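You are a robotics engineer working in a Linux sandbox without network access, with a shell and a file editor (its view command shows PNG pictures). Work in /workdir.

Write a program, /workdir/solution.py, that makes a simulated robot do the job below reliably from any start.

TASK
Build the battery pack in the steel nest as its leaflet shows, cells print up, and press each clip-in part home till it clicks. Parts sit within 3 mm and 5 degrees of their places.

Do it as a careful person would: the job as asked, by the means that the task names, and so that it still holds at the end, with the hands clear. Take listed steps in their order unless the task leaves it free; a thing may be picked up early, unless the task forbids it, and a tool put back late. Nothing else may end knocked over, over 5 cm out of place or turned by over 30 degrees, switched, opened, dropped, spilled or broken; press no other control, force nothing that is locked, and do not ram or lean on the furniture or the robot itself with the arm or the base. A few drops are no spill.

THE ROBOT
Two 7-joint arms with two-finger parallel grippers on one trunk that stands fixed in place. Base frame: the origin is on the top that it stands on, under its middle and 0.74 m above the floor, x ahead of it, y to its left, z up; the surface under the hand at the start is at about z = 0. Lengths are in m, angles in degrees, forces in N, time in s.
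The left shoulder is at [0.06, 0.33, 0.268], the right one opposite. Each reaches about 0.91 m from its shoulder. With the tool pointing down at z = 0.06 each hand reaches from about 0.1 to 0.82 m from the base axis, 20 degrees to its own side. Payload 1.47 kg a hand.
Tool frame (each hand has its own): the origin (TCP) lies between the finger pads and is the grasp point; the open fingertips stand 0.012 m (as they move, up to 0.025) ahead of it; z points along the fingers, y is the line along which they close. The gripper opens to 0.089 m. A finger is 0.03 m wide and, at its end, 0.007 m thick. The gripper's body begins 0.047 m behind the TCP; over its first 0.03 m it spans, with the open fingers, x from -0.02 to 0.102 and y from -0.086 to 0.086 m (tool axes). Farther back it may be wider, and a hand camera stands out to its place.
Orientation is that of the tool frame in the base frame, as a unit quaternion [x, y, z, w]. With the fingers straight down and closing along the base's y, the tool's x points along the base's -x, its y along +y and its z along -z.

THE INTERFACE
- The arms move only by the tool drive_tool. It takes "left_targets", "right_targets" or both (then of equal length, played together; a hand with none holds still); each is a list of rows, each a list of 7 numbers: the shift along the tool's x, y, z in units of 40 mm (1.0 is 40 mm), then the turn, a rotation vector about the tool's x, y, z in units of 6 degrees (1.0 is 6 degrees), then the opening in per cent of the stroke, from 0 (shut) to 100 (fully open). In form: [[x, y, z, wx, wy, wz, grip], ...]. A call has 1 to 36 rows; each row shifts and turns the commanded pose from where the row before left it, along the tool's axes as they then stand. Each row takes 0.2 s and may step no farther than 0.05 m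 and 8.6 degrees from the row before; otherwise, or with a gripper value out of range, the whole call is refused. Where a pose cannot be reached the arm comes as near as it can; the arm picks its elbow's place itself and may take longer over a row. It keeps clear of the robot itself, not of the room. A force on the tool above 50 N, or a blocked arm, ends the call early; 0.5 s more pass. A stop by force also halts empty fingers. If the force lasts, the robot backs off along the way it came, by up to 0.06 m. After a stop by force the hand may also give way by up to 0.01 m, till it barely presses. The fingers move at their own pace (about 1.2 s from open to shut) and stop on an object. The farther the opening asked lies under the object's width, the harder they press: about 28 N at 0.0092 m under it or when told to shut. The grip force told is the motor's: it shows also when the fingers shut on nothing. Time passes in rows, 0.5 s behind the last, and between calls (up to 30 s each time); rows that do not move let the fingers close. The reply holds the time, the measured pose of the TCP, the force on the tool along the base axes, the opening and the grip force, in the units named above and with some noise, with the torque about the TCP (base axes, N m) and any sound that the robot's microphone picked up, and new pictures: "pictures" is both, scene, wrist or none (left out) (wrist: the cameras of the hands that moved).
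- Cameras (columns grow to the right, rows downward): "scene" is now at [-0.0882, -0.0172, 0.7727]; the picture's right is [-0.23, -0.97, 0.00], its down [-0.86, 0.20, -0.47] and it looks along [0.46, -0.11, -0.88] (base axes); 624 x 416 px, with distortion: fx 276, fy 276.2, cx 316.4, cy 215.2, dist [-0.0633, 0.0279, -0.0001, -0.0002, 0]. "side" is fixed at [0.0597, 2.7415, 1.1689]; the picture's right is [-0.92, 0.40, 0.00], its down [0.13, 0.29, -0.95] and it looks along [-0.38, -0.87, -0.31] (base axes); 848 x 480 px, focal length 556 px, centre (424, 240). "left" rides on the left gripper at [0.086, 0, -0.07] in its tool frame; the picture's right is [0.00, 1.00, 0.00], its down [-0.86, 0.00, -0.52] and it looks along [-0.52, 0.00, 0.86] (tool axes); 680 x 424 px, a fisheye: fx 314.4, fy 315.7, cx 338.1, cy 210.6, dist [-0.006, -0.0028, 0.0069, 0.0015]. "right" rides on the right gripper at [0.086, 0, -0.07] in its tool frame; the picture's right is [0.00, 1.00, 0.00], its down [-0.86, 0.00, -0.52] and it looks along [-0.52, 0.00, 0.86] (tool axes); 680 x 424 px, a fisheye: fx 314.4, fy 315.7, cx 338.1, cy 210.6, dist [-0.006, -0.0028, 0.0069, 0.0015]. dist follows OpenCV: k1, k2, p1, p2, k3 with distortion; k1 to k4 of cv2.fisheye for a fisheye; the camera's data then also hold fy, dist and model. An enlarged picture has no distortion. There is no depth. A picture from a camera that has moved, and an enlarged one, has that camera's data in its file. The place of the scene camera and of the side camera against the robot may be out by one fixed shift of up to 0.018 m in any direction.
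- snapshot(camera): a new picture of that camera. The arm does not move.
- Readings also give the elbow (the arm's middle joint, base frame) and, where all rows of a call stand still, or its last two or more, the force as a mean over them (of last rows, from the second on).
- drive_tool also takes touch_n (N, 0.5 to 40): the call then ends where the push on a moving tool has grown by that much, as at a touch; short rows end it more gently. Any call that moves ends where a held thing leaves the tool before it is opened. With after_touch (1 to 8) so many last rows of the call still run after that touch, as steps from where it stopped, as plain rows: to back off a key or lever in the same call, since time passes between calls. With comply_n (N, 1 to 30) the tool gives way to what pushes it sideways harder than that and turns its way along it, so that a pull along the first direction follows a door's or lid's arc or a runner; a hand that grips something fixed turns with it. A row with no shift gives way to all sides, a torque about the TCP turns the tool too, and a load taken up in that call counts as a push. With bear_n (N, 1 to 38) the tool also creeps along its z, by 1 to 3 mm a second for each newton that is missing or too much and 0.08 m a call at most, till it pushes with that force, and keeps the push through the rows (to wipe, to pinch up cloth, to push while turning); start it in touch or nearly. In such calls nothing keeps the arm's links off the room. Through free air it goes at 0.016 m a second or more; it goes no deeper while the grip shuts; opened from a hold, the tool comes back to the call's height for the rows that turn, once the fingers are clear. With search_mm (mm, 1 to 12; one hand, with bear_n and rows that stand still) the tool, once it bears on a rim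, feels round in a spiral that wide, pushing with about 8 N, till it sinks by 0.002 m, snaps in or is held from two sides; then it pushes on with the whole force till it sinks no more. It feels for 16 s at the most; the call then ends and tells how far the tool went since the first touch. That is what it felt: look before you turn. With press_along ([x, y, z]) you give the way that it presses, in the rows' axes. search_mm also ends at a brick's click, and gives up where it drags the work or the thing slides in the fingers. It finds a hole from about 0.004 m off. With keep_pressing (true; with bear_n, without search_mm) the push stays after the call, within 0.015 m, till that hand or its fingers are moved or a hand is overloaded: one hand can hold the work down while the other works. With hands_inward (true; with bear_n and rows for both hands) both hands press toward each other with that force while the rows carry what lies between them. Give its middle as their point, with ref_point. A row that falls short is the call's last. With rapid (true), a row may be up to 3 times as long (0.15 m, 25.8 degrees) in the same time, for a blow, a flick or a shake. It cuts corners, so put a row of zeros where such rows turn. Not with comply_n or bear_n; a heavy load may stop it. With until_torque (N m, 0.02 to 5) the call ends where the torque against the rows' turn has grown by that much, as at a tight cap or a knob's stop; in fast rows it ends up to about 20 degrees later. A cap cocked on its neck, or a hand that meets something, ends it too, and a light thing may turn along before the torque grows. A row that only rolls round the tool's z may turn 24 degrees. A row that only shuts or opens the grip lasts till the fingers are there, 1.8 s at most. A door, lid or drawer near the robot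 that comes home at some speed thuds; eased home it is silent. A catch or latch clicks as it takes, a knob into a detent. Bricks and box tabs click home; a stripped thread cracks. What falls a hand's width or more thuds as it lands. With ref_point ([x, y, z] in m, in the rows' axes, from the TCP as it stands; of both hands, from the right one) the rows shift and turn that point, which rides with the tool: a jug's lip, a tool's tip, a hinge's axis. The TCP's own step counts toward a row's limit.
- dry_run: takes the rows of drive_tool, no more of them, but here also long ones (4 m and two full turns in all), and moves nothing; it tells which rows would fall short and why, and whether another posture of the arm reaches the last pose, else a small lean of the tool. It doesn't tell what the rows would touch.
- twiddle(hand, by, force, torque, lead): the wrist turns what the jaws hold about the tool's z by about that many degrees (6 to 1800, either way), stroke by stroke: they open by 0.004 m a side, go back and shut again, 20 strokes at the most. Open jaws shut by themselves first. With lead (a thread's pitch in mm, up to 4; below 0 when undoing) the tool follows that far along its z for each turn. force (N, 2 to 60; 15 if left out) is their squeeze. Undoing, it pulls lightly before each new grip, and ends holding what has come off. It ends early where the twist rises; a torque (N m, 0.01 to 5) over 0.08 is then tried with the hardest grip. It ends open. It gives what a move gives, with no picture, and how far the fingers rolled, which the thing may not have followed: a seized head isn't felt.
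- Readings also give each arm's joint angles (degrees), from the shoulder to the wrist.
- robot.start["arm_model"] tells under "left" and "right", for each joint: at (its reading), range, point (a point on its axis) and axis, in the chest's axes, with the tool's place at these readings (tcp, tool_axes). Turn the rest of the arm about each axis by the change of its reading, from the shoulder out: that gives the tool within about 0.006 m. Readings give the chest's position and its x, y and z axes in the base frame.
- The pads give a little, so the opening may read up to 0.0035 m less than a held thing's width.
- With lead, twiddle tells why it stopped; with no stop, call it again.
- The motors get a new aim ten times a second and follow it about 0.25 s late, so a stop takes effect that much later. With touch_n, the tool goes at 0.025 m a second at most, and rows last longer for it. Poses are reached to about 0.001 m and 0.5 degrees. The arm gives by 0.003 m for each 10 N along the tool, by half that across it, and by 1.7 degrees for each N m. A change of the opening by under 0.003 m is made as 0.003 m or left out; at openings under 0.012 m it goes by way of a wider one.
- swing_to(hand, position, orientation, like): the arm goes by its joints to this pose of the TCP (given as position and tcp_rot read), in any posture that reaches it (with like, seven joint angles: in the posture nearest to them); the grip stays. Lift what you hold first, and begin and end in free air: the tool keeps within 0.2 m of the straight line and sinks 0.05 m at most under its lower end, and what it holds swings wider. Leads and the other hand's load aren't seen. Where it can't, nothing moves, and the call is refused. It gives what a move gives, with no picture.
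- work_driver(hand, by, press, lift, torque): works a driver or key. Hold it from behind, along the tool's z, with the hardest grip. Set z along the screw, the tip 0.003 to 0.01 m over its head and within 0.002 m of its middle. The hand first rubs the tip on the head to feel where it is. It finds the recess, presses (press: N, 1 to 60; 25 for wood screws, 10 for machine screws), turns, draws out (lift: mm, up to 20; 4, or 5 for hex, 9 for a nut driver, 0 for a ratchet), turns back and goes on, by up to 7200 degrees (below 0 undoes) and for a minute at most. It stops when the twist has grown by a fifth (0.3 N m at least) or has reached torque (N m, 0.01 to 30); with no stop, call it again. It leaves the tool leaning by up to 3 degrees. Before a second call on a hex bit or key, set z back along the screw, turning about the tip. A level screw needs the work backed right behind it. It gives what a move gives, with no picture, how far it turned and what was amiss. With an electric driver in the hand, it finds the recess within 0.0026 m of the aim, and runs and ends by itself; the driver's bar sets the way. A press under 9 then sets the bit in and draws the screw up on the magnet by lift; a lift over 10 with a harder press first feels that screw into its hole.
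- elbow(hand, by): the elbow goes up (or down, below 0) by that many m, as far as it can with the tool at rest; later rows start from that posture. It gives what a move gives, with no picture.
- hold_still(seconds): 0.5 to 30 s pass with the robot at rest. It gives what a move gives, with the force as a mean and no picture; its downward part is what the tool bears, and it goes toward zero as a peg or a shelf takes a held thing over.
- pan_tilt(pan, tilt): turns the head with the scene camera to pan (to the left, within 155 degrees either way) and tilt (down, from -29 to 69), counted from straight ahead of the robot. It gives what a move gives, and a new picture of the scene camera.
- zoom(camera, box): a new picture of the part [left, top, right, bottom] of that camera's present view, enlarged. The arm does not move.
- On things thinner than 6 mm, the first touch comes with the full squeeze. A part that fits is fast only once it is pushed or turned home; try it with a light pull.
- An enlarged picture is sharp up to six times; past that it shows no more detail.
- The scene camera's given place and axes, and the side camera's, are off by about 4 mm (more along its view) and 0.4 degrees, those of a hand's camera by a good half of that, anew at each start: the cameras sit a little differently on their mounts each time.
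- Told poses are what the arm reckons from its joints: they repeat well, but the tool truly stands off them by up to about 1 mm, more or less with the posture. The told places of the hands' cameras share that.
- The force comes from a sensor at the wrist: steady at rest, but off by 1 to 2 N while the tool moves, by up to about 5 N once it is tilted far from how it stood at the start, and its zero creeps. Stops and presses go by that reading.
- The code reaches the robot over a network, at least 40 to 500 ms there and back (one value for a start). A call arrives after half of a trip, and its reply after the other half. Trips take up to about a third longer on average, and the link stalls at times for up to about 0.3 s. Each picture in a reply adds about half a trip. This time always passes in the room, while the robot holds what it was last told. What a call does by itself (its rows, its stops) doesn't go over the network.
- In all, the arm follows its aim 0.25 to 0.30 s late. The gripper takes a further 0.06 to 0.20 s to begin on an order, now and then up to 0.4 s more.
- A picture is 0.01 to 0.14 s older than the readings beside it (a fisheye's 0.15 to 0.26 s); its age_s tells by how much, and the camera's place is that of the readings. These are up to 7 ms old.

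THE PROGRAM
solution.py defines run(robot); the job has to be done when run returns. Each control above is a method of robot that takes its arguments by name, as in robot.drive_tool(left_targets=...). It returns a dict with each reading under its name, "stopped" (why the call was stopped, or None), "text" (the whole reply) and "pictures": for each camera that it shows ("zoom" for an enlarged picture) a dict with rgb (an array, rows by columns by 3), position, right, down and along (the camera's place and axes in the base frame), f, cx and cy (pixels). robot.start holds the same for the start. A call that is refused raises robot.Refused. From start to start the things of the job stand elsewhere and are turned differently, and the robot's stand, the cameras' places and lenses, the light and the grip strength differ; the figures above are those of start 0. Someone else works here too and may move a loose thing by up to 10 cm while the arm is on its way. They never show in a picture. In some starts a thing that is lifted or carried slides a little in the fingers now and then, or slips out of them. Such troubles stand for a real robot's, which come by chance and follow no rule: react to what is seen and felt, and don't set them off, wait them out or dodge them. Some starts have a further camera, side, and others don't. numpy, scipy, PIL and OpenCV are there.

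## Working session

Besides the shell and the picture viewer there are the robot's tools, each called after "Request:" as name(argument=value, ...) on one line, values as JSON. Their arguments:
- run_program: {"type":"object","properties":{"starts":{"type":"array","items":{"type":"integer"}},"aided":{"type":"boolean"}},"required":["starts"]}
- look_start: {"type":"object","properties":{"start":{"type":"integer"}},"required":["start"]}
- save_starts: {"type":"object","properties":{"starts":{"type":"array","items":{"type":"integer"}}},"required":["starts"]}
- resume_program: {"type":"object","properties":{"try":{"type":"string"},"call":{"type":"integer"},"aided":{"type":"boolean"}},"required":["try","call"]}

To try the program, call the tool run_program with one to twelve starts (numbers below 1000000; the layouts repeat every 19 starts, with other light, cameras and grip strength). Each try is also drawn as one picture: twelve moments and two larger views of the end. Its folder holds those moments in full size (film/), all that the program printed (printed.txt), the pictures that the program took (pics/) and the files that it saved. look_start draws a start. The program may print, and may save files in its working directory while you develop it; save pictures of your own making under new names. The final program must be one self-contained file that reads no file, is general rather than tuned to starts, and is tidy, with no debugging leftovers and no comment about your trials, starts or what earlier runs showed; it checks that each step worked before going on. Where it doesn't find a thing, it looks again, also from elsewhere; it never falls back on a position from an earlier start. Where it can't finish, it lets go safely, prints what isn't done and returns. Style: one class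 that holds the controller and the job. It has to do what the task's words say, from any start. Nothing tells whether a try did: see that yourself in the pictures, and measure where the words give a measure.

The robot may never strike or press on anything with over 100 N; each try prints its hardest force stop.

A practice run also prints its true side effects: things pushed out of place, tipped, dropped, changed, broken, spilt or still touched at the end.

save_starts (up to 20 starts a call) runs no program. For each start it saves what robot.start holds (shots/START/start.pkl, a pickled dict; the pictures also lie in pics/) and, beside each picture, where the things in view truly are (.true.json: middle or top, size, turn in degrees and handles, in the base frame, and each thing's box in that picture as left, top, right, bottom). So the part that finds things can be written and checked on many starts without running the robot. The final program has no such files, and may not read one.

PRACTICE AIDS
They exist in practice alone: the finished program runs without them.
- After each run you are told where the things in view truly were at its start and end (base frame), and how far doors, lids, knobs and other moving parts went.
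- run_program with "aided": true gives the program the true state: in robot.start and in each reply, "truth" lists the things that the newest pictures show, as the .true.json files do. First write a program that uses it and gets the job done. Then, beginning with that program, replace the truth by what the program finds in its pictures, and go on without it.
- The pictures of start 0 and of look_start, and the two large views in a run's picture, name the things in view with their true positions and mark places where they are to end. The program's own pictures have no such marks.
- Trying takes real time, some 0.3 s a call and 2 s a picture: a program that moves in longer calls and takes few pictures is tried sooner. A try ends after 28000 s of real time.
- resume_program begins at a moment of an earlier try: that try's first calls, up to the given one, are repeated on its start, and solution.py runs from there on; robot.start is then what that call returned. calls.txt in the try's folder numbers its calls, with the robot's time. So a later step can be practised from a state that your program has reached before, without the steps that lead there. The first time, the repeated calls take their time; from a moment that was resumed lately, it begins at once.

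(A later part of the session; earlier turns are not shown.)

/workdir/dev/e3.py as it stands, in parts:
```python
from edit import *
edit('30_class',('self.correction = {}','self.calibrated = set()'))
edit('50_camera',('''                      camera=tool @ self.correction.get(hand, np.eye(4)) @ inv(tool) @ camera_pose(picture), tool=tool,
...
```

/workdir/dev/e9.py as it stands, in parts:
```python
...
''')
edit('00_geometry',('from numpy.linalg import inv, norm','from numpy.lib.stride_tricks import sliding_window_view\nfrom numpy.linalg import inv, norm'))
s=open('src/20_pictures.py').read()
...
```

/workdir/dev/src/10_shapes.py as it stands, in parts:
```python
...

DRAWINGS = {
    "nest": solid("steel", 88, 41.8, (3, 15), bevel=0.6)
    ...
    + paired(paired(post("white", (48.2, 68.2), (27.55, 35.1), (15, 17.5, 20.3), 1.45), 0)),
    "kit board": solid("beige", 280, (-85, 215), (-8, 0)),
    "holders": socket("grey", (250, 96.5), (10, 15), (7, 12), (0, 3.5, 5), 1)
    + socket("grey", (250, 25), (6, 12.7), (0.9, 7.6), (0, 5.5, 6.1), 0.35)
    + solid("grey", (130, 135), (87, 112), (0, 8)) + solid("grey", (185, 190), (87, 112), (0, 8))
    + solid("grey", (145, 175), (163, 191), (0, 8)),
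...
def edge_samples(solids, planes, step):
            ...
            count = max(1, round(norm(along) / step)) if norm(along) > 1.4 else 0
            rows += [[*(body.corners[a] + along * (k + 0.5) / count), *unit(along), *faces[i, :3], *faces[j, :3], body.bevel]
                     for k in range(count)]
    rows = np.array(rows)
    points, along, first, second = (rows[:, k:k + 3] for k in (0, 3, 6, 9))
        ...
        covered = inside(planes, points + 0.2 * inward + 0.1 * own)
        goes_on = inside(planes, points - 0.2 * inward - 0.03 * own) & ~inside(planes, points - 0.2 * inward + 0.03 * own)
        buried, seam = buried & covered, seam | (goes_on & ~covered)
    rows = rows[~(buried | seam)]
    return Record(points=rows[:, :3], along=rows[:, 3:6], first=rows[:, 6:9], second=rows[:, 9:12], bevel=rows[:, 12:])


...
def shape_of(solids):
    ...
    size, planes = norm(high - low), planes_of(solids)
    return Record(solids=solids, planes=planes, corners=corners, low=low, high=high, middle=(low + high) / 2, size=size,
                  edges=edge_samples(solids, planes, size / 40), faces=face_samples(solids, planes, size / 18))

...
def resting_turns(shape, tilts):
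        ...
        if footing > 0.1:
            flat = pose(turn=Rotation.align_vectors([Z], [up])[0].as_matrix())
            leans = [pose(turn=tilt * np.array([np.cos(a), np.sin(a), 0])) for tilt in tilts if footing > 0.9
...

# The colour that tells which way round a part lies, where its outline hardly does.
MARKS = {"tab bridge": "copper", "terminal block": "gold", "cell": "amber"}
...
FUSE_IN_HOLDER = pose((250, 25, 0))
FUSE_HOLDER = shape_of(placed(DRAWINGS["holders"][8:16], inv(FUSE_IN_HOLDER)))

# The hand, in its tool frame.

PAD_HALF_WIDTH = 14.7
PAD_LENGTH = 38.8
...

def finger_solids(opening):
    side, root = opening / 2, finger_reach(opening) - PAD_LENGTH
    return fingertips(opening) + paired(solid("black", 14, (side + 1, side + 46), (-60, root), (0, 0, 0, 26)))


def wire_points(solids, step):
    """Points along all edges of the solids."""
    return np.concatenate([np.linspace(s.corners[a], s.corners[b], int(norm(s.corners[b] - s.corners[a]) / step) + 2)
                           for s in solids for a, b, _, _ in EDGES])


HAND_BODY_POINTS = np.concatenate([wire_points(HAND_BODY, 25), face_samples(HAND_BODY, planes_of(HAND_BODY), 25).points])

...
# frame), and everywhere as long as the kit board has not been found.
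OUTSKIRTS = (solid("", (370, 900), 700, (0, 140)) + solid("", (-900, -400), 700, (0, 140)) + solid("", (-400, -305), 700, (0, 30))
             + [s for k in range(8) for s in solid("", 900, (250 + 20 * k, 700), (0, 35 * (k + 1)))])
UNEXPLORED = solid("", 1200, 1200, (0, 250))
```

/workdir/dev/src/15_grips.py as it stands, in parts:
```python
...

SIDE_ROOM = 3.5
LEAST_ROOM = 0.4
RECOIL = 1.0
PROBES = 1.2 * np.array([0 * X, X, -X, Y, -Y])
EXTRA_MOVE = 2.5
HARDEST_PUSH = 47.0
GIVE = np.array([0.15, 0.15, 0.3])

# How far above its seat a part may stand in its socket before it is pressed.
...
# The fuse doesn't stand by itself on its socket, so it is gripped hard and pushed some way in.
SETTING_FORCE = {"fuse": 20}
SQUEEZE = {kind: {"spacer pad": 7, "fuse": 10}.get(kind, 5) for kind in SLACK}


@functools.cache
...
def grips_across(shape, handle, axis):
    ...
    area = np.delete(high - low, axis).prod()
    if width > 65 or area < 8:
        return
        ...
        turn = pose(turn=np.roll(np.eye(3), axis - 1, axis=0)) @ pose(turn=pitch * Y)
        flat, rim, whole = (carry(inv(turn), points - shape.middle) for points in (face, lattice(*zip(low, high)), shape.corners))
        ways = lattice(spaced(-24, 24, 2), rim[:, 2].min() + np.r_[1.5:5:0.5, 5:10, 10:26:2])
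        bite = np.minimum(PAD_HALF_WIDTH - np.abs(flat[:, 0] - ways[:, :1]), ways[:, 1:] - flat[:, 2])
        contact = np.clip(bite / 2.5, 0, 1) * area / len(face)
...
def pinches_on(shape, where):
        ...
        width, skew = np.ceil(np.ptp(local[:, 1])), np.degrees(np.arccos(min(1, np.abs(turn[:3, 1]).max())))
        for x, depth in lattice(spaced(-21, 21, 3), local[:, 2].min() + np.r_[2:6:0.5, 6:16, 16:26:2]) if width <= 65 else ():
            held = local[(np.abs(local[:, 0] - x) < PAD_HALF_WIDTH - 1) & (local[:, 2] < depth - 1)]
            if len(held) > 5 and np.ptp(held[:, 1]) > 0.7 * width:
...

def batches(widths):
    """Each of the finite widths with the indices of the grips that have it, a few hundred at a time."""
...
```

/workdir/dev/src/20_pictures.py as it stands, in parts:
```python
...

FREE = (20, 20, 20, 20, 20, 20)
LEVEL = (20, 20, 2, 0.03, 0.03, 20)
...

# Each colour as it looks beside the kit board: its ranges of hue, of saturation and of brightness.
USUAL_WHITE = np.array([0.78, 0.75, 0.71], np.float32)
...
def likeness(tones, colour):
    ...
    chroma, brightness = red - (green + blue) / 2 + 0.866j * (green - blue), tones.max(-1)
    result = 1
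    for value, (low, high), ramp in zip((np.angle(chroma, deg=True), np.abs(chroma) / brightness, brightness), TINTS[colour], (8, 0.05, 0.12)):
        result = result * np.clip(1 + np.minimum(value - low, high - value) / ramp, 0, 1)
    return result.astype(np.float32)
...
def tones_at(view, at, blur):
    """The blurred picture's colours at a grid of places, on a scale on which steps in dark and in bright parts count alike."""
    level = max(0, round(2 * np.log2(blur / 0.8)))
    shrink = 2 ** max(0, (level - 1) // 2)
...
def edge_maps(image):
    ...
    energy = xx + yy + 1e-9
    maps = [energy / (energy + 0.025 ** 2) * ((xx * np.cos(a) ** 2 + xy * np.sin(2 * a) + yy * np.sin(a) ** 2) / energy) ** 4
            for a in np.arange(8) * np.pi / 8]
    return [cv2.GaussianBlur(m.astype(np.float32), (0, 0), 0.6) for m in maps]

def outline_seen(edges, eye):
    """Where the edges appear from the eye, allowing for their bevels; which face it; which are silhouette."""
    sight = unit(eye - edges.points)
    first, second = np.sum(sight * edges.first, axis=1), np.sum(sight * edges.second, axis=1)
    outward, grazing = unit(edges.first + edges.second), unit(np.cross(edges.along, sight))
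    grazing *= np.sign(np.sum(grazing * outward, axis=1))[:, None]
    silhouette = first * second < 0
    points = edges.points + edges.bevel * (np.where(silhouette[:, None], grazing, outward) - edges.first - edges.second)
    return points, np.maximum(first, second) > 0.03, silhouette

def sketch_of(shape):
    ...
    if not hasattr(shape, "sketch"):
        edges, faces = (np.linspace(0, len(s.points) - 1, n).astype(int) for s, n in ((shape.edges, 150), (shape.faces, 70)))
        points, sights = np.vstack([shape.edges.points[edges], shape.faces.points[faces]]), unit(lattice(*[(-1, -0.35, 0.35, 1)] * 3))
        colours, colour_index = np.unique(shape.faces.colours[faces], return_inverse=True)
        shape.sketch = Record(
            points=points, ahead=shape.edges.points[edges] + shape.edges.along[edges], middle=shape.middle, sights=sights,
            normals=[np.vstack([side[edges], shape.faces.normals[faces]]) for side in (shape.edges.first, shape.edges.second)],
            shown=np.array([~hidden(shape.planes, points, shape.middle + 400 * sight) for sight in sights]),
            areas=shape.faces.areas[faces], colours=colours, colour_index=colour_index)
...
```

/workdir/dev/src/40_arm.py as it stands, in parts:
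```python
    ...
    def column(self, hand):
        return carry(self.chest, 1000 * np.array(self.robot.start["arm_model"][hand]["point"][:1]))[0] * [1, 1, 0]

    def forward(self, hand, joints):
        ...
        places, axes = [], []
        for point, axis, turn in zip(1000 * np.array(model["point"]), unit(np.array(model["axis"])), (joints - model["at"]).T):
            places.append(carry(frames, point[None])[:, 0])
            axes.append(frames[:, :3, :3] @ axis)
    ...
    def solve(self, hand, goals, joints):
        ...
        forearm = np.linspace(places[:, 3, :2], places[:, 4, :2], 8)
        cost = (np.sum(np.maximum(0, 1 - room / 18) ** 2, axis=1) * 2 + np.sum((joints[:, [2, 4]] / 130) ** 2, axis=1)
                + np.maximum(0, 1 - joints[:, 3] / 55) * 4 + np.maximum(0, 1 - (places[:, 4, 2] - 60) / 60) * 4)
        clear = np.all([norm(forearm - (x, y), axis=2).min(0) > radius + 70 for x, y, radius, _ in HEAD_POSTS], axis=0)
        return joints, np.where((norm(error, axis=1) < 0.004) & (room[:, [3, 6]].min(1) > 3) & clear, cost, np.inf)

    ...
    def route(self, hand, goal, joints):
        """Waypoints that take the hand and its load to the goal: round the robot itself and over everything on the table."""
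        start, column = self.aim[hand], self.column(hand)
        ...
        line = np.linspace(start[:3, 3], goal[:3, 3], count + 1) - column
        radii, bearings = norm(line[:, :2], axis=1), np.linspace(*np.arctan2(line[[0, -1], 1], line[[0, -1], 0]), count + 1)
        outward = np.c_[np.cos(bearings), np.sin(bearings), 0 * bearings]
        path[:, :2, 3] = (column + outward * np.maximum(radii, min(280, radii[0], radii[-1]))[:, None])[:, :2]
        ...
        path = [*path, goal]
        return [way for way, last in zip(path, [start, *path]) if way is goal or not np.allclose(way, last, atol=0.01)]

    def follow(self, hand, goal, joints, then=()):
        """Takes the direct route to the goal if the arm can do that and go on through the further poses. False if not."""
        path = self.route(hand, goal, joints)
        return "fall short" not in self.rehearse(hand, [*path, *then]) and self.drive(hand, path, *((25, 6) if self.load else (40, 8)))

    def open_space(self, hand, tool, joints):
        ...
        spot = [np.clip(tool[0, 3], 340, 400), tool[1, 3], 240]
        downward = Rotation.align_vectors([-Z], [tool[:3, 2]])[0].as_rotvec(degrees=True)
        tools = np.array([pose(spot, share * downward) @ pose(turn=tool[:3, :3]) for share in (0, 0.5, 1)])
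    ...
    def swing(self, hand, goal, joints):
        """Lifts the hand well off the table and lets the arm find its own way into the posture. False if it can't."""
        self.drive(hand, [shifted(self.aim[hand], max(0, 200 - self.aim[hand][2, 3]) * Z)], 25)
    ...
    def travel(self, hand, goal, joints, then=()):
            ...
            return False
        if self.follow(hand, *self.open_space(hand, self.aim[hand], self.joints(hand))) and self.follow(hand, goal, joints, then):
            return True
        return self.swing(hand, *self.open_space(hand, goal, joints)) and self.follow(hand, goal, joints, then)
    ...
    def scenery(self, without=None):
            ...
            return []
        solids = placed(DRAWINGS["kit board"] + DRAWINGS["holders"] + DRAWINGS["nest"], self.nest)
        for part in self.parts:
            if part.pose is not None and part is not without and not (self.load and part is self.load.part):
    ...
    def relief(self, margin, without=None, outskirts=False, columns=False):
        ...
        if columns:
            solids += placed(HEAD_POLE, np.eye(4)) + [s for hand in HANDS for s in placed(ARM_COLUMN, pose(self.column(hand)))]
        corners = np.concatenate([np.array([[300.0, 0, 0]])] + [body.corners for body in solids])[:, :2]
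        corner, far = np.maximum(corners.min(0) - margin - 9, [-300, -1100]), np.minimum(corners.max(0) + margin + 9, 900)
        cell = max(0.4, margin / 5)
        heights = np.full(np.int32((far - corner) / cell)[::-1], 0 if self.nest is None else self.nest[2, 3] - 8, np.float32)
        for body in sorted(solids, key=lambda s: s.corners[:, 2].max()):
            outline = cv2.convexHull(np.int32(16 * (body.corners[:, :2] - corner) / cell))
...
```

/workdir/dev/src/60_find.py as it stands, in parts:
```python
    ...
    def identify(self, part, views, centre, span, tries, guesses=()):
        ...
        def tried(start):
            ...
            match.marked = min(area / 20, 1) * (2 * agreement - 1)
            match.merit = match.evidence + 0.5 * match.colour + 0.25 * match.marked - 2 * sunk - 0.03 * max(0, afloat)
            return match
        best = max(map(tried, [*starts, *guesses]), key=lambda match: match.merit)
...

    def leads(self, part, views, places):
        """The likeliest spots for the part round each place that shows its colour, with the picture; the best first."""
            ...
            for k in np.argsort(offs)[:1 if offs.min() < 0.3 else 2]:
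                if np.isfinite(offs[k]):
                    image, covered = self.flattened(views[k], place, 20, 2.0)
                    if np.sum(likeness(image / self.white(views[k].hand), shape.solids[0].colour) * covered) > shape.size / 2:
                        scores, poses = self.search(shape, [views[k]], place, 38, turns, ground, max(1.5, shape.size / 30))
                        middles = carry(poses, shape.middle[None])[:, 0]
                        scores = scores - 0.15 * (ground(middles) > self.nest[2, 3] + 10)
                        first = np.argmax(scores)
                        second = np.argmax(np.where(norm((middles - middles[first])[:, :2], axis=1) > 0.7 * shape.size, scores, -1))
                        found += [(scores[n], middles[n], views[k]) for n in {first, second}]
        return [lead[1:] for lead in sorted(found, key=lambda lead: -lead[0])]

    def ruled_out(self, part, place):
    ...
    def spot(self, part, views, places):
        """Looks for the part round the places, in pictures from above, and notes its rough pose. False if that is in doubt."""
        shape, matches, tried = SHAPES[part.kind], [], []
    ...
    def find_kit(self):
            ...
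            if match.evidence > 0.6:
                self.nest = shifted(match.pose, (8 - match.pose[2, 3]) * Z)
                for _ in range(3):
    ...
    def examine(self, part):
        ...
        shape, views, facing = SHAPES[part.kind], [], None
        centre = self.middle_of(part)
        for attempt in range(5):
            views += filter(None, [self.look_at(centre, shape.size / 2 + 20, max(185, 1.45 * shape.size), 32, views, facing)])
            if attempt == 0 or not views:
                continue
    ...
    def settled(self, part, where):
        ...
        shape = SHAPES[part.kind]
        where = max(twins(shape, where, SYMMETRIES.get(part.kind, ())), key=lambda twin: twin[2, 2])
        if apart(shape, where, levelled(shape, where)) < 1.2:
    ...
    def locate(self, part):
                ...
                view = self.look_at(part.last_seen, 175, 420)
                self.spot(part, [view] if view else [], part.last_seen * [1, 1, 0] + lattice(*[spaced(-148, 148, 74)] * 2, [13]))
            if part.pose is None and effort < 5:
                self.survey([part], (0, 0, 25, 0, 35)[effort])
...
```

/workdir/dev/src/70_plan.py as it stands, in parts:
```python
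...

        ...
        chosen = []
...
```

```bash
cd /workdir/dev; for s in 59 86; do echo "=== $s"; ./lg.sh 031_start$s "install(terminal block" 60000 | sed '/install(cover/,$d' | grep -v "drive {}\|^fit\|^feel\|TOUCH" | cut -c1-170 | head -60; done
```

```text
=== 59
install(terminal block) @462 t1229
identify o060 e0.82 c0.89 ev1.07 st0 [241.7 225.4 7.1]r[87.3 -55.5 87.1] mk-0.0
identify o061 e0.81 c0.90 ev1.13 st1 [241.8 225.7 7.]r[87.1 -55.5 87.2] mk1.0
best_plan(terminal block) -> right SEAT cost4.8 w22.0 lean40/50 tip[5.7 0. 16.4]
pick(terminal block) @474 t1258
<measure_load -> True [7.9 -0. 38.9]r[-163.2 0.3 75.3]
<measure_load -> True [11.7 0.5 35.7]r[-162. 0.1 77.9]
<measure_load -> True [12.3 0.5 35.2]r[-161.4 0.2 79.3]
inspect(terminal block) @521 t1364
<inspect -> None LOST
spot(terminal block) -> False [119.8 -24.3 9.1]r[-67.4 -68.4 -76.7]
identify o069 e0.82 c0.82 ev1.22 st0 [120.2 -24.4 7.]r[-71.9 -67.5 -72.] mk0.9
best_plan(terminal block) -> right SEAT cost3.6 w22.0 lean40/50 tip[4.4 0. 17.9]
pick(terminal block) @542 t1408
<measure_load -> True [-10.9 -0. 38.9]r[0. 129.6 0.1]
<measure_load -> True [-12.4 -0. 36.7]r[-0.1 125. 0.1]
#563 dry: 'row 20: joint 2, 4 at its end (1 is at the shoulder); short by 0.018 m'
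#564 dry: "row 1: the arm would meet the robot's body; short by 0.024 m and 2.0 d"
#567 dry: 'row 17: joint 2, 4 at its end (1 is at the shoulder); short by 0.018 m'
#570 dry: 'row 6: joint 2, 4 at its end (1 is at the shoulder); short by 0.018 m '
travel(right) -> False
<measure_load -> True [-10.7 -0. 38.9]r[-0.1 129.7 0.1]
<measure_load -> True [-12.3 -0. 39.7]r[0. 129. 0.1]
inspect(terminal block) @587 t1482
<inspect -> None [-0.6 0.6 1.5]r[-0.4 -0. -0.2] off1.1,1.6
press(terminal block) @596 t1494
inspect(terminal block) @607 t1521
<inspect -> None [-0.4 0.2 0.5]r[-0.1 0.1 -0.5] off0.5,0.5
install(fuse) @616 t1533
identify o080 e0.75 c0.99 ev0.69 st1 [28.2 -75.9 2.7]r[-78.5 -61.5 -80.4] mk-0.0
best_plan(fuse) -> right rough cost13.1 w19.0 lean0/0 tip[-1.6 -0. 9.2]
pick(fuse) @624 t1550
<measure_load -> True [-9.2 0. 22.5]r[0. 90. -0.]
<measure_load -> True [-9.2 0. 22.5]r[0. 90. -0.]
identify o082 e0.77 c0.98 ev0.70 st1 [-140.2 -67.9 3.5]r[-58.8 -76.5 -56.9] mk-0.0
best_plan(fuse) -> right holder cost9.1 w19.0 lean60/30 tip[11.5 0. 9.2]
pick(fuse) @651 t1596
<measure_load -> True [-6.2 -0. 38.7]r[172.3 0.1 -50.9]
<measure_load -> True [-5.3 -0.1 37.8]r[172.6 -0.5 -48.8]
identify o087 e0.76 c0.99 ev0.37 st2 [249.9 25.2 1.3]r[-1. -1. 179.7] mk-0.0
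best_plan(fuse) -> right SEAT cost3.2 w19.0 lean10/10 tip[11.2 0. 14.8]
pick(fuse) @684 t1656
#692 t2.5 p[295.5 -322.4 45.2] F[0.6 0.1 0.1] gap25.6 g0 
<measure_load -> True [-15.2 -0.2 37.4]r[179.3 -0.1 13.3]
<measure_load -> True [-15. -0.1 37.2]r[179.2 -0.4 13.1]
inspect(fuse) @719 t1742
<inspect -> None [-1.1 0.5 5.4]r[-0.5 -2. -0.2] off1.9,5.5
press(fuse) @728 t1753
inspect(fuse) @739 t1782
<inspect -> None [-0.5 0.5 0.8]r[0.1 -1.4 -0.5] off1.1,0.9
=== 86
install(terminal block) @567 t1413
identify o073 e0.78 c0.92 ev1.01 st1 [290.4 136.3 5.]r[-55.4 87.3 87.3] mk-1.0
identify o074 e0.78 c0.93 ev1.07 st1 [290.5 136.2 4.9]r[-55.4 87.2 87.3] mk-1.0
identify o075 e0.79 c0.94 ev1.15 st3 [290.5 136.1 4.9]r[-55.4 87.1 87.4] mk-1.0
park(left) -> True
identify o076 e0.77 c0.96 ev1.02 st4 [289.7 136. 4.]r[-55. 87.2 87.5] mk-1.0
best_plan(terminal block) -> right SEAT cost9.0 w22.0 lean46/50 tip[-9.3 0. 16.8]
pick(terminal block) @590 t1458
<measure_load -> True [7.1 -0.1 41.4]r[-0.2 -128.2 -0.5]
<measure_load -> False [7.1 -0.1 41.4]r[-0.2 -128.2 -0.5]
<bring -> False
put_away() @614 t1497
<bring -> False
spot(terminal block) -> False [244.7 111.5 19.4]r[80.7 65.4 -52.7]
identify o081 e0.40 c0.59 ev0.17 st6 [251.1 81.6 8.1]r[-94.8 42.2 34.] mk-0.0
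identify o082 e0.54 c0.57 ev0.37 st3 [250.6 81.1 -0.4]r[-69.8 -69.3 -68.9] mk-0.0
identify o083 e0.36 c0.23 ev0.09 st6 [248.2 97.7 8.7]r[1.8 107.9 1.4] mk-0.0
survey([terminal block]) @636 t1538
spot(terminal block) -> True [81.8 194.4 10.2]r[-24.2 87.4 26.4]
<survey -> []
identify o084 e0.89 c0.82 ev1.19 st1 [80.5 195.5 7.3]r[-108.9 -31.9 -108.8] mk0.4
best_plan(terminal block) -> right SEAT cost6.5 w22.0 lean40/50 tip[4.4 0. 17.9]
pick(terminal block) @668 t1589
<measure_load -> True [-10.9 -0. 39.2]r[0.2 129.9 0.3]
<measure_load -> True [-11.7 -0. 39.5]r[0.1 129.4 0.2]
inspect(terminal block) @693 t1639
<inspect -> None [-0.4 0.2 1.7]r[0. 0.3 0.1] off0.5,1.7
press(terminal block) @702 t1653
inspect(terminal block) @712 t1675
<inspect -> None [-1. 0.6 0.3]r[0.2 1.4 0.] off1.2,0.5
install(fuse) @721 t1686
identify o091 e0.84 c0.87 ev0.75 st1 [-12.9 -106.2 -4.2]r[-78.8 -63.1 -78.2] mk-0.0
best_plan(fuse) -> right rough cost13.9 w22.0 lean0/0 tip[-1.1 3.2 0.8]
pick(fuse) @729 t1701
<measure_load -> True [0.1 -3.2 23.]r[-11.8 89.4 11.8]
<measure_load -> True [0.1 -3.2 23.]r[-11.8 89.4 11.8]
identify o093 e0.85 c0.93 ev0.78 st3 [-6.5 100.7 3.1]r[-24.9 87.6 25.] mk-0.0
best_plan(fuse) -> right holder cost9.1 w19.0 lean60/30 tip[-11.5 0. 9.2]
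pick(fuse) @766 t1789
<measure_load -> True [-6.5 -0. 38.]r[-0.2 -147.5 0.5]
<measure_load -> False [-6.5 -0. 38.]r[-0.2 -147.5 0.5]
<bring -> False
put_away() @790 t1827
<bring -> False
spot(fuse) -> False None
survey([fuse]) @796 t1837
spot(fuse) -> True [17.7 114.8 6.6]r[-37.2 93.2 30.7]
<survey -> []
identify o098 e0.82 c0.76 ev0.78 st1 [16.8 114.5 3.5]r[-102.5 -40.6 -102.3] mk-0.0
best_plan(fuse) -> right rough cost13.0 w20.0 lean0/0 tip[-1.6 -0. 9.2]
pick(fuse) @828 t1886
<measure_load -> True [-9.2 0. 22.5]r[0. 90. -0.]
<measure_load -> True [-9.2 0. 22.5]r[0. 90. -0.]
identify o100 e0.80 c0.99 ev0.76 st3 [-9.2 105.3 2.9]r[-121.5 -13. -120.1] mk-0.0
best_plan(fuse) -> right holder cost9.3 w19.0 lean60/30 tip[11.5 0. 9.2]
pick(fuse) @855 t1936
<measure_load -> True [-5.8 0.1 38.1]r[172.4 0. -49.2]
<measure_load -> True [-5.3 0.2 37.5]r[172.2 -0.6 -48.8]
identify o105 e0.81 c1.00 ev0.46 st1 [249.5 25.2 0.9]r[0.1 0.1 179.7] mk-0.0
best_plan(fuse) -> right SEAT cost3.2 w19.0 lean10/10 tip[11.2 0. 14.8]
```

```bash
cd /workdir/dev; cp -r src src_034; awk 'length>125{print FILENAME":"FNR": "length}' src/*.py | wc -l; awk 'length>130{print FILENAME":"FNR": "$0}' src/*.py | cut -c1-220; python -m pyflakes --version; python -m pycodestyle --version
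```

```text
61
src/10_shapes.py:171:     flat = middle @ pose(turn=Rotation.align_vectors([Z], [where[:3, up] * np.sign(where[2, up])])[0].as_matrix()) @ inv(middle) @ where
src/15_grips.py:27:     points = np.vstack([lattice(spaced(-15.5, 15.5, 3.5), across, [tip]), lattice([-15.5, 15.5], across, tip - spaced(3.5, 39, 3.6)),
src/15_grips.py:40:     face = (low + high) / 2 + lattice(*[(np.arange(n) + 0.5) / n - 0.5 for n in np.int32(np.clip(2 * (high - low), 1, 30))]) * (high - low)
src/15_grips.py:51:             yield pose(shape.middle) @ turn @ pose((ways[k, 0], 0, ways[k, 1] - finger_reach(width))), width, cost[k], 360 * axis + pitch
src/15_grips.py:89:                 rows.append((turn @ pose((x, (local[:, 1].min() + local[:, 1].max()) / 2, depth - finger_reach(width))), width, cost, family))
src/20_pictures.py:28:     for value, (low, high), ramp in zip((np.angle(chroma, deg=True), np.abs(chroma) / brightness, brightness), TINTS[colour], (8, 0.05, 0.12)):
src/20_pictures.py:51:     return cv2.remap(view.cache[level], at[..., 0], at[..., 1], cv2.INTER_LINEAR, borderMode=cv2.BORDER_REPLICATE) / np.float32(60000)
src/20_pictures.py:97:         points, sights = np.vstack([shape.edges.points[edges], shape.faces.points[faces]]), unit(lattice(*[(-1, -0.35, 0.35, 1)] * 3))
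src/40_arm.py:127:         posts = np.vstack([HEAD_POSTS] + [np.add(OWN_POSTS if other == hand else OTHER_ARM_POSTS, [*self.column(other), 0]) for other in HANDS])
src/40_arm.py:147:             cramped = (self.leeway(hand, carry(path, points)) < 35) | (norm((path[:, :3, 3] + wrists - column)[:, :2], axis=1) < 175)
src/40_arm.py:162:         return "fall short" not in self.rehearse(hand, [*path, *then]) and self.drive(hand, path, *((25, 6) if self.load else (40, 8)))
src/40_arm.py:189:         If the arm can't take the direct route, it goes by way of the open space before the robot, and swings round there if need be.
src/50_camera.py:36:             self.whites[view.hand].append(np.median(tones_at(view, pixels(view, carry(inv(view.camera) @ self.nest, points))[None], 1.5)[0], axis=0))
src/50_camera.py:45:         cameras = np.array([pose(target, bearing * Z) @ pose(turn=off * Y) @ pose(distance * Z, roll * Z) @ POINTING_DOWN @ pose(turn=-raised * X)
src/50_camera.py:54:         dislike = ((angle_between(sights, Z) - slant) / 16) ** 2 + 6 * blind + 6 * outside + (lean / 70) ** 2 + 8 * np.exp(-leeway / 25)
src/50_camera.py:61:         return [Record(hand=hand, tool=tools[usable[k]], joints=joints[k], cost=cost[k]) for k in np.argsort(cost)[:8] if np.isfinite(cost[k])]
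src/55_match.py:58:             offsets, strengths, weight = (np.concatenate([getattr(t, key) for t, _ in traces]) for key in ("offsets", "strengths", "weight"))
src/55_match.py:81:             trace = self.trace(shape, where, view, self.in_sight(shape, where, view, planes, shape.edges.points), shape.size / 300)
src/55_match.py:95:         by_colour = {c: (area[colours == c].sum(), np.average(agreement[colours == c], weights=area[colours == c])) for c in set(colours)}
src/55_match.py:96:         return Record(pose=where, views=views, edges=support @ weight / (weight.sum() + 1), colour=agreement @ area / (area.sum() + 1),
src/60_find.py:4:         """The pose within the span of the centre, or near one of the guesses, that explains the pictures best, as a judged match."""
src/60_find.py:45:                         second = np.argmax(np.where(norm((middles - middles[first])[:, :2], axis=1) > 0.7 * shape.size, scores, -1))
src/60_find.py:94:         tiles = carry(self.nest, np.array([[x, y, 0.0] for x, y in ((-240, -120), (-240, 140), (0, 140), (240, 140), (240, -120), (0, -120))]))
src/60_find.py:98:         plainest_first = sorted(parts, key=lambda part: ("black", "white").index(colour) + 1 if (colour := DRAWINGS[part.kind][0].colour) in ("black", "white") else 0)
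src/70_plan.py:53:             cost[use] = np.where(room < LEAST_ROOM, np.inf, 0.5 * (wide < 0) + 0.15 * np.exp(-room / 1.5) + (lean[use] / 62) ** 2 + (lean[use] / 66) ** 6)
src/70_plan.py:64:             cost[use] = np.where((near < 3) | (leeway < 3), np.inf, np.exp(-near / 8) + 0.7 * (far < 0) + 3 * (outside < 0) + 5 * np.exp(-leeway / 14))
src/70_plan.py:128:             return plan.costs[0] + sum(5 * np.exp(-norm(turn_between(plan.grasp, other)) / 25 - norm((plan.grasp - other)[:3, 3]) / 150)
src/80_handle.py:88:             pivot, slack = pose((0, 0, finger_reach(load.width) - 5)), np.r_[play - (play - 0.4) * closing, 0.7 + 4 * play * closing]
src/80_handle.py:111:         """Takes the load to where the camera sees the goal's landmark well on the way to the target. Gives the landmark's pose."""
src/80_handle.py:207:         goals = [Record(**{**vars(goal), "costs": goal.costs + 3 * turns}) for turns in range(3) for goal in self.stages(part, hand, turns)]
src/90_job.py:6:         offs = [carry(twin, shape.corners) - carry(seat, shape.corners) for twin in twins(shape, part.pose, SYMMETRIES.get(part.kind, ()))]
src/90_job.py:53:                 and norm(self.middle_of(other) - self.middle_of(part)) < 60 + (SHAPES[other.kind].size + SHAPES[part.kind].size) / 2]
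python3.13: No module named pyflakes
python3.13: No module named pycodestyle
```

```bash
cd /workdir/dev; awk 'length>120{print FILENAME":"FNR}' src/*.py | cut -d: -f1 | uniq -c; cat edit.py; cat rp.py
```

```text
      7 src/10_shapes.py
      6 src/15_grips.py
      8 src/20_pictures.py
     13 src/40_arm.py
      9 src/50_camera.py
      9 src/55_match.py
      9 src/60_find.py
     20 src/70_plan.py
     10 src/80_handle.py
      5 src/90_job.py
def edit(p,*pairs):
    p='/workdir/dev/src/'+p+'.py' if '/' not in p else p
    s=open(p).read()
    for a,b in pairs:
        assert s.count(a)>=1,(p,a)
        s=s.replace(a,b)
    open(p,'w').write(s)
def between(p,a,b,new):
    p='/workdir/dev/src/'+p+'.py' if '/' not in p else p
    s=open(p).read();i=s.index(a);j=s.index(b,i+1) if b else len(s)
    open(p,'w').write(s[:i]+new+s[j:])
from p1 import *
import glob
np.set_printoptions(precision=1)
def openrun(run,k):
    run=glob.glob(f'/workdir/runs/{run}*')[0]
    b=PackBuilder(Record(start=pickle.load(open(f'{run}/start.pkl','rb'))))
    state,_=pickle.load(open(f'{run}/state{k}.pkl','rb'));vars(b).update(state)
    V=dict(pickle.load(open(f,'rb')) for f in sorted(glob.glob(f'{run}/v*.pkl')))
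    return b,V,pickle.load(open(f'{run}/truth.pkl','rb'))
def rv(T): return f"{T[:3,3]}r{Rotation.from_matrix(T[:3,:3]).as_rotvec(degrees=True)}"
```

```bash
cd /workdir/dev; awk 'length>120{print FILENAME":"FNR}' src/*.py | sed 's/src\///' | tr '\n' ' '; cat > td1.py <<'EOF'
from edit import *
edit('10_shapes',
('''    flat = middle @ pose(turn=Rotation.align_vectors([Z], [where[:3, up] * np.sign(where[2, up])])[0].as_matrix()) @ inv(middle) @ where
''','''    flat = middle @ pose(turn=turn_onto(Z, where[:3, up] * np.sign(where[2, up]))) @ inv(middle) @ where
'''),
('''flat = pose(turn=Rotation.align_vectors([Z], [up])[0].as_matrix())''','''flat = pose(turn=turn_onto(Z, up))'''),
('''            rows += [[*(body.corners[a] + along * (k + 0.5) / count), *unit(along), *faces[i, :3], *faces[j, :3], body.bevel]
                     for k in range(count)]
''','''            traits = [*unit(along), *faces[i, :3], *faces[j, :3], body.bevel]
            rows += [[*(body.corners[a] + along * (k + 0.5) / count), *traits] for k in range(count)]
'''),
('''        goes_on = inside(planes, points - 0.2 * inward - 0.03 * own) & ~inside(planes, points - 0.2 * inward + 0.03 * own)
''','''        beyond = points - 0.2 * inward
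        goes_on = inside(planes, beyond - 0.03 * own) & ~inside(planes, beyond + 0.03 * own)
'''),
('''    return Record(points=rows[:, :3], along=rows[:, 3:6], first=rows[:, 6:9], second=rows[:, 9:12], bevel=rows[:, 12:])
''','''    return Record(points=rows[:, :3], along=rows[:, 3:6], first=rows[:, 6:9], second=rows[:, 9:12], bevel=rows[:, 12:])
'''),
('''    return Record(solids=solids, planes=planes, corners=corners, low=low, high=high, middle=(low + high) / 2, size=size,
''','''    return Record(solids=solids, planes=planes, corners=corners, low=low, high=high, middle=(low + high) / 2, size=size,
'''),
('''    return np.concatenate([np.linspace(s.corners[a], s.corners[b], int(norm(s.corners[b] - s.corners[a]) / step) + 2)
                           for s in solids for a, b, _, _ in EDGES])
''','''    ends = [s.corners[[a, b]] for s in solids for a, b, _, _ in EDGES]
    return np.concatenate([np.linspace(a, b, int(norm(b - a) / step) + 2) for a, b in ends])
'''),
('''HAND_BODY_POINTS = np.concatenate([wire_points(HAND_BODY, 25), face_samples(HAND_BODY, planes_of(HAND_BODY), 25).points])''',
 '''HAND_BODY_POINTS = np.vstack([wire_points(HAND_BODY, 25), face_samples(HAND_BODY, planes_of(HAND_BODY), 25).points])'''),
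('''OUTSKIRTS = (solid("", (370, 900), 700, (0, 140)) + solid("", (-900, -400), 700, (0, 140)) + solid("", (-400, -305), 700, (0, 30))
''','''OUTSKIRTS = (solid("", (370, 900), 700, (0, 140)) + solid("", (-900, -400), 700, (0, 140))
             + solid("", (-400, -305), 700, (0, 30))
'''),
)
edit('00_geometry',
('''def blend(''','''def turn_onto(goal, direction):
    """The rotation vector that turns the direction onto the goal by the shortest way."""
    return Rotation.align_vectors([goal], [direction])[0].as_rotvec(degrees=True)


def blend('''))
edit('15_grips',
('''    points = np.vstack([lattice(spaced(-15.5, 15.5, 3.5), across, [tip]), lattice([-15.5, 15.5], across, tip - spaced(3.5, 39, 3.6)),
''','''    points = np.vstack([lattice(spaced(-15.5, 15.5, 3.5), across, [tip]),
                        lattice([-15.5, 15.5], across, tip - spaced(3.5, 39, 3.6)),
'''),
('''    face = (low + high) / 2 + lattice(*[(np.arange(n) + 0.5) / n - 0.5 for n in np.int32(np.clip(2 * (high - low), 1, 30))]) * (high - low)
''','''    counts = np.int32(np.clip(2 * (high - low), 1, 30))
    face = low + lattice(*[(np.arange(n) + 0.5) / n for n in counts]) * (high - low)
'''),
('''        flat, rim, whole = (carry(inv(turn), points - shape.middle) for points in (face, lattice(*zip(low, high)), shape.corners))
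''','''        flat, rim, whole = (carry(inv(turn), points - shape.middle)
                            for points in (face, lattice(*zip(low, high)), shape.corners))
'''),
('''            yield pose(shape.middle) @ turn @ pose((ways[k, 0], 0, ways[k, 1] - finger_reach(width))), width, cost[k], 360 * axis + pitch
''','''            tool = pose(shape.middle) @ turn @ pose((ways[k, 0], 0, ways[k, 1] - finger_reach(width)))
            yield tool, width, cost[k], 360 * axis + pitch
'''),
('''        for x, depth in lattice(spaced(-21, 21, 3), local[:, 2].min() + np.r_[2:6:0.5, 6:16, 16:26:2]) if width <= 65 else ():
''','''        if width > WIDEST_GRIP:
            continue
        between = (local[:, 1].min() + local[:, 1].max()) / 2
        for x, depth in lattice(spaced(-21, 21, 3), local[:, 2].min() + np.r_[2:6:0.5, 6:16, 16:26:2]):
'''),
('''pose((x, (local[:, 1].min() + local[:, 1].max()) / 2, depth - finger_reach(width))), width, cost, family))''',
 '''pose((x, between, depth - finger_reach(width))), width, cost, family))'''),
('if width > 65 or','if width > WIDEST_GRIP or'),
('''SIDE_ROOM = 3.5
LEAST_ROOM = 0.4
RECOIL = 1.0
PROBES = 1.2 * np.array([0 * X, X, -X, Y, -Y])
EXTRA_MOVE = 2.5
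HARDEST_PUSH = 47.0
GIVE = np.array([0.15, 0.15, 0.3])
''','''WIDEST_GRIP = 65
SIDE_ROOM = 3.5  # between each open finger and the part
LEAST_ROOM = 0.4  # under the fingertips
RECOIL = 1.0  # how far the hand backs off after a touch
PROBES = 1.2 * np.array([0 * X, X, -X, Y, -Y])  # where a part feels for its socket
EXTRA_MOVE = 2.5  # what the planner counts for setting a part down on the way
HARDEST_PUSH = 47.0
GIVE = np.array([0.15, 0.15, 0.3])  # how far the arm gives for each newton
'''),
('''SETTING_FORCE = {"fuse": 20}
SQUEEZE''','''SETTING_FORCE = {"fuse": 20}

# How far under a part's width the fingers are told to close.
SQUEEZE'''),
)
edit('20_pictures',
('''    result = 1
    for value, (low, high), ramp in zip((np.angle(chroma, deg=True), np.abs(chroma) / brightness, brightness), TINTS[colour], (8, 0.05, 0.12)):
''','''    values, result = (np.angle(chroma, deg=True), np.abs(chroma) / brightness, brightness), 1
    for value, (low, high), ramp in zip(values, TINTS[colour], (8, 0.05, 0.12)):
'''),
('''    """The blurred picture's colours at a grid of places, on a scale on which steps in dark and in bright parts count alike."""
''','''    """The blurred picture's colours at a grid of places, scaled so that steps in dark and bright parts count alike."""
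'''),
('''    return cv2.remap(view.cache[level], at[..., 0], at[..., 1], cv2.INTER_LINEAR, borderMode=cv2.BORDER_REPLICATE) / np.float32(60000)
''','''    tones = cv2.remap(view.cache[level], at[..., 0], at[..., 1], cv2.INTER_LINEAR, borderMode=cv2.BORDER_REPLICATE)
    return tones / np.float32(60000)
'''),
('''    maps = [energy / (energy + 0.025 ** 2) * ((xx * np.cos(a) ** 2 + xy * np.sin(2 * a) + yy * np.sin(a) ** 2) / energy) ** 4
            for a in np.arange(8) * np.pi / 8]
''','''    shares = [(xx * np.cos(a) ** 2 + xy * np.sin(2 * a) + yy * np.sin(a) ** 2) / energy for a in np.arange(8) * np.pi / 8]
    maps = [energy / (energy + 0.025 ** 2) * share ** 4 for share in shares]
'''),
('''    shares = [(xx * np.cos(a) ** 2 + xy * np.sin(2 * a) + yy * np.sin(a) ** 2) / energy for a in np.arange(8) * np.pi / 8]
''','''    angles = np.arange(8) * np.pi / 8
    shares = [(xx * np.cos(a) ** 2 + xy * np.sin(2 * a) + yy * np.sin(a) ** 2) / energy for a in angles]
'''),
('''    points = edges.points + edges.bevel * (np.where(silhouette[:, None], grazing, outward) - edges.first - edges.second)
''','''    bulge = np.where(silhouette[:, None], grazing, outward)
    points = edges.points + edges.bevel * (bulge - edges.first - edges.second)
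'''),
('silhouette\n\n\n\n\n','silhouette\n\n\n'),
('''        edges, faces = (np.linspace(0, len(s.points) - 1, n).astype(int) for s, n in ((shape.edges, 150), (shape.faces, 70)))
        points, sights = np.vstack([shape.edges.points[edges], shape.faces.points[faces]]), unit(lattice(*[(-1, -0.35, 0.35, 1)] * 3))
''','''        edges = np.linspace(0, len(shape.edges.points) - 1, 150).astype(int)
        faces = np.linspace(0, len(shape.faces.points) - 1, 70).astype(int)
        points = np.vstack([shape.edges.points[edges], shape.faces.points[faces]])
        sights = unit(lattice(*[(-1, -0.35, 0.35, 1)] * 3))
        sides = shape.edges.first, shape.edges.second
'''),
('''            points=points, ahead=shape.edges.points[edges] + shape.edges.along[edges], middle=shape.middle, sights=sights,
            normals=[np.vstack([side[edges], shape.faces.normals[faces]]) for side in (shape.edges.first, shape.edges.second)],
''','''            points=points, ahead=shape.edges.points[edges] + shape.edges.along[edges], middle=shape.middle,
            sights=sights, normals=[np.vstack([side[edges], shape.faces.normals[faces]]) for side in sides],
'''),
)
edit('30_class',('''STEPS]

''','''STEPS]
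'''),
('''class PackBuilder:
''','''class PackBuilder:
    """Drives the robot, keeps track of what lies where, and does the job."""

'''))
edit('40_arm',
('''        return carry(self.chest, 1000 * np.array(self.robot.start["arm_model"][hand]["point"][:1]))[0] * [1, 1, 0]
''','''        """Where the arm's column stands on the table."""
        return carry(self.chest, 1000 * np.array(self.robot.start["arm_model"][hand]["point"][:1]))[0] * [1, 1, 0]
'''),
('''        for point, axis, turn in zip(1000 * np.array(model["point"]), unit(np.array(model["axis"])), (joints - model["at"]).T):
''','''        turns = (joints - model["at"]).T
        for point, axis, turn in zip(1000 * np.array(model["point"]), unit(np.array(model["axis"])), turns):
'''),
('''        cost = (np.sum(np.maximum(0, 1 - room / 18) ** 2, axis=1) * 2 + np.sum((joints[:, [2, 4]] / 130) ** 2, axis=1)
''','''        cost = (np.sum(np.maximum(0, 1 - room / 18) ** 2, axis=1) * 2 + np.sum((joints[:, [2, 4]] / 130) ** 2, axis=1)
'''),
('''        clear = np.all([norm(forearm - (x, y), axis=2).min(0) > radius + 70 for x, y, radius, _ in HEAD_POSTS], axis=0)
''','''        clear = np.all([norm(forearm - (x, y), axis=2).min(0) > radius + 70 for x, y, radius, _ in HEAD_POSTS], axis=0)
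'''),
('''        posts = np.vstack([HEAD_POSTS] + [np.add(OWN_POSTS if other == hand else OTHER_ARM_POSTS, [*self.column(other), 0]) for other in HANDS])
        return np.min([np.hypot(norm(points[..., :2] - (x, y), axis=-1), np.maximum(0, points[..., 2] - top)).min(-1) - radius
                       for x, y, radius, top in posts], axis=0)
''','''        arms = [np.add(OWN_POSTS if other == hand else OTHER_ARM_POSTS, [*self.column(other), 0]) for other in HANDS]
        gaps = [np.hypot(norm(points[..., :2] - (x, y), axis=-1), np.maximum(0, points[..., 2] - top)) - radius
                for x, y, radius, top in np.vstack([HEAD_POSTS, *arms])]
        return np.min(gaps, axis=(0, -1))
'''),
('''"""Waypoints that take the hand and its load to the goal: round the robot itself and over everything on the table."""''',
 '''"""Waypoints that take the hand and its load to the goal: round the robot itself and over all on the table."""'''),
('''        radii, bearings = norm(line[:, :2], axis=1), np.linspace(*np.arctan2(line[[0, -1], 1], line[[0, -1], 0]), count + 1)
''','''        radii = norm(line[:, :2], axis=1)
        bearings = np.linspace(*np.arctan2(line[[0, -1], 1], line[[0, -1], 0]), count + 1)
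'''),
('''            cramped = (self.leeway(hand, carry(path, points)) < 35) | (norm((path[:, :3, 3] + wrists - column)[:, :2], axis=1) < 175)
''','''            folded = norm((path[:, :3, 3] + wrists - column)[:, :2], axis=1) < 175
            cramped = folded | (self.leeway(hand, carry(path, points)) < 35)
'''),
('''        return [way for way, last in zip(path, [start, *path]) if way is goal or not np.allclose(way, last, atol=0.01)]
''','''        return [way for way, last in zip(path, [start, *path]) if way is goal or not np.allclose(way, last, atol=0.01)]
'''),
('''        """Takes the direct route to the goal if the arm can do that and go on through the further poses. False if not."""
        path = self.route(hand, goal, joints)
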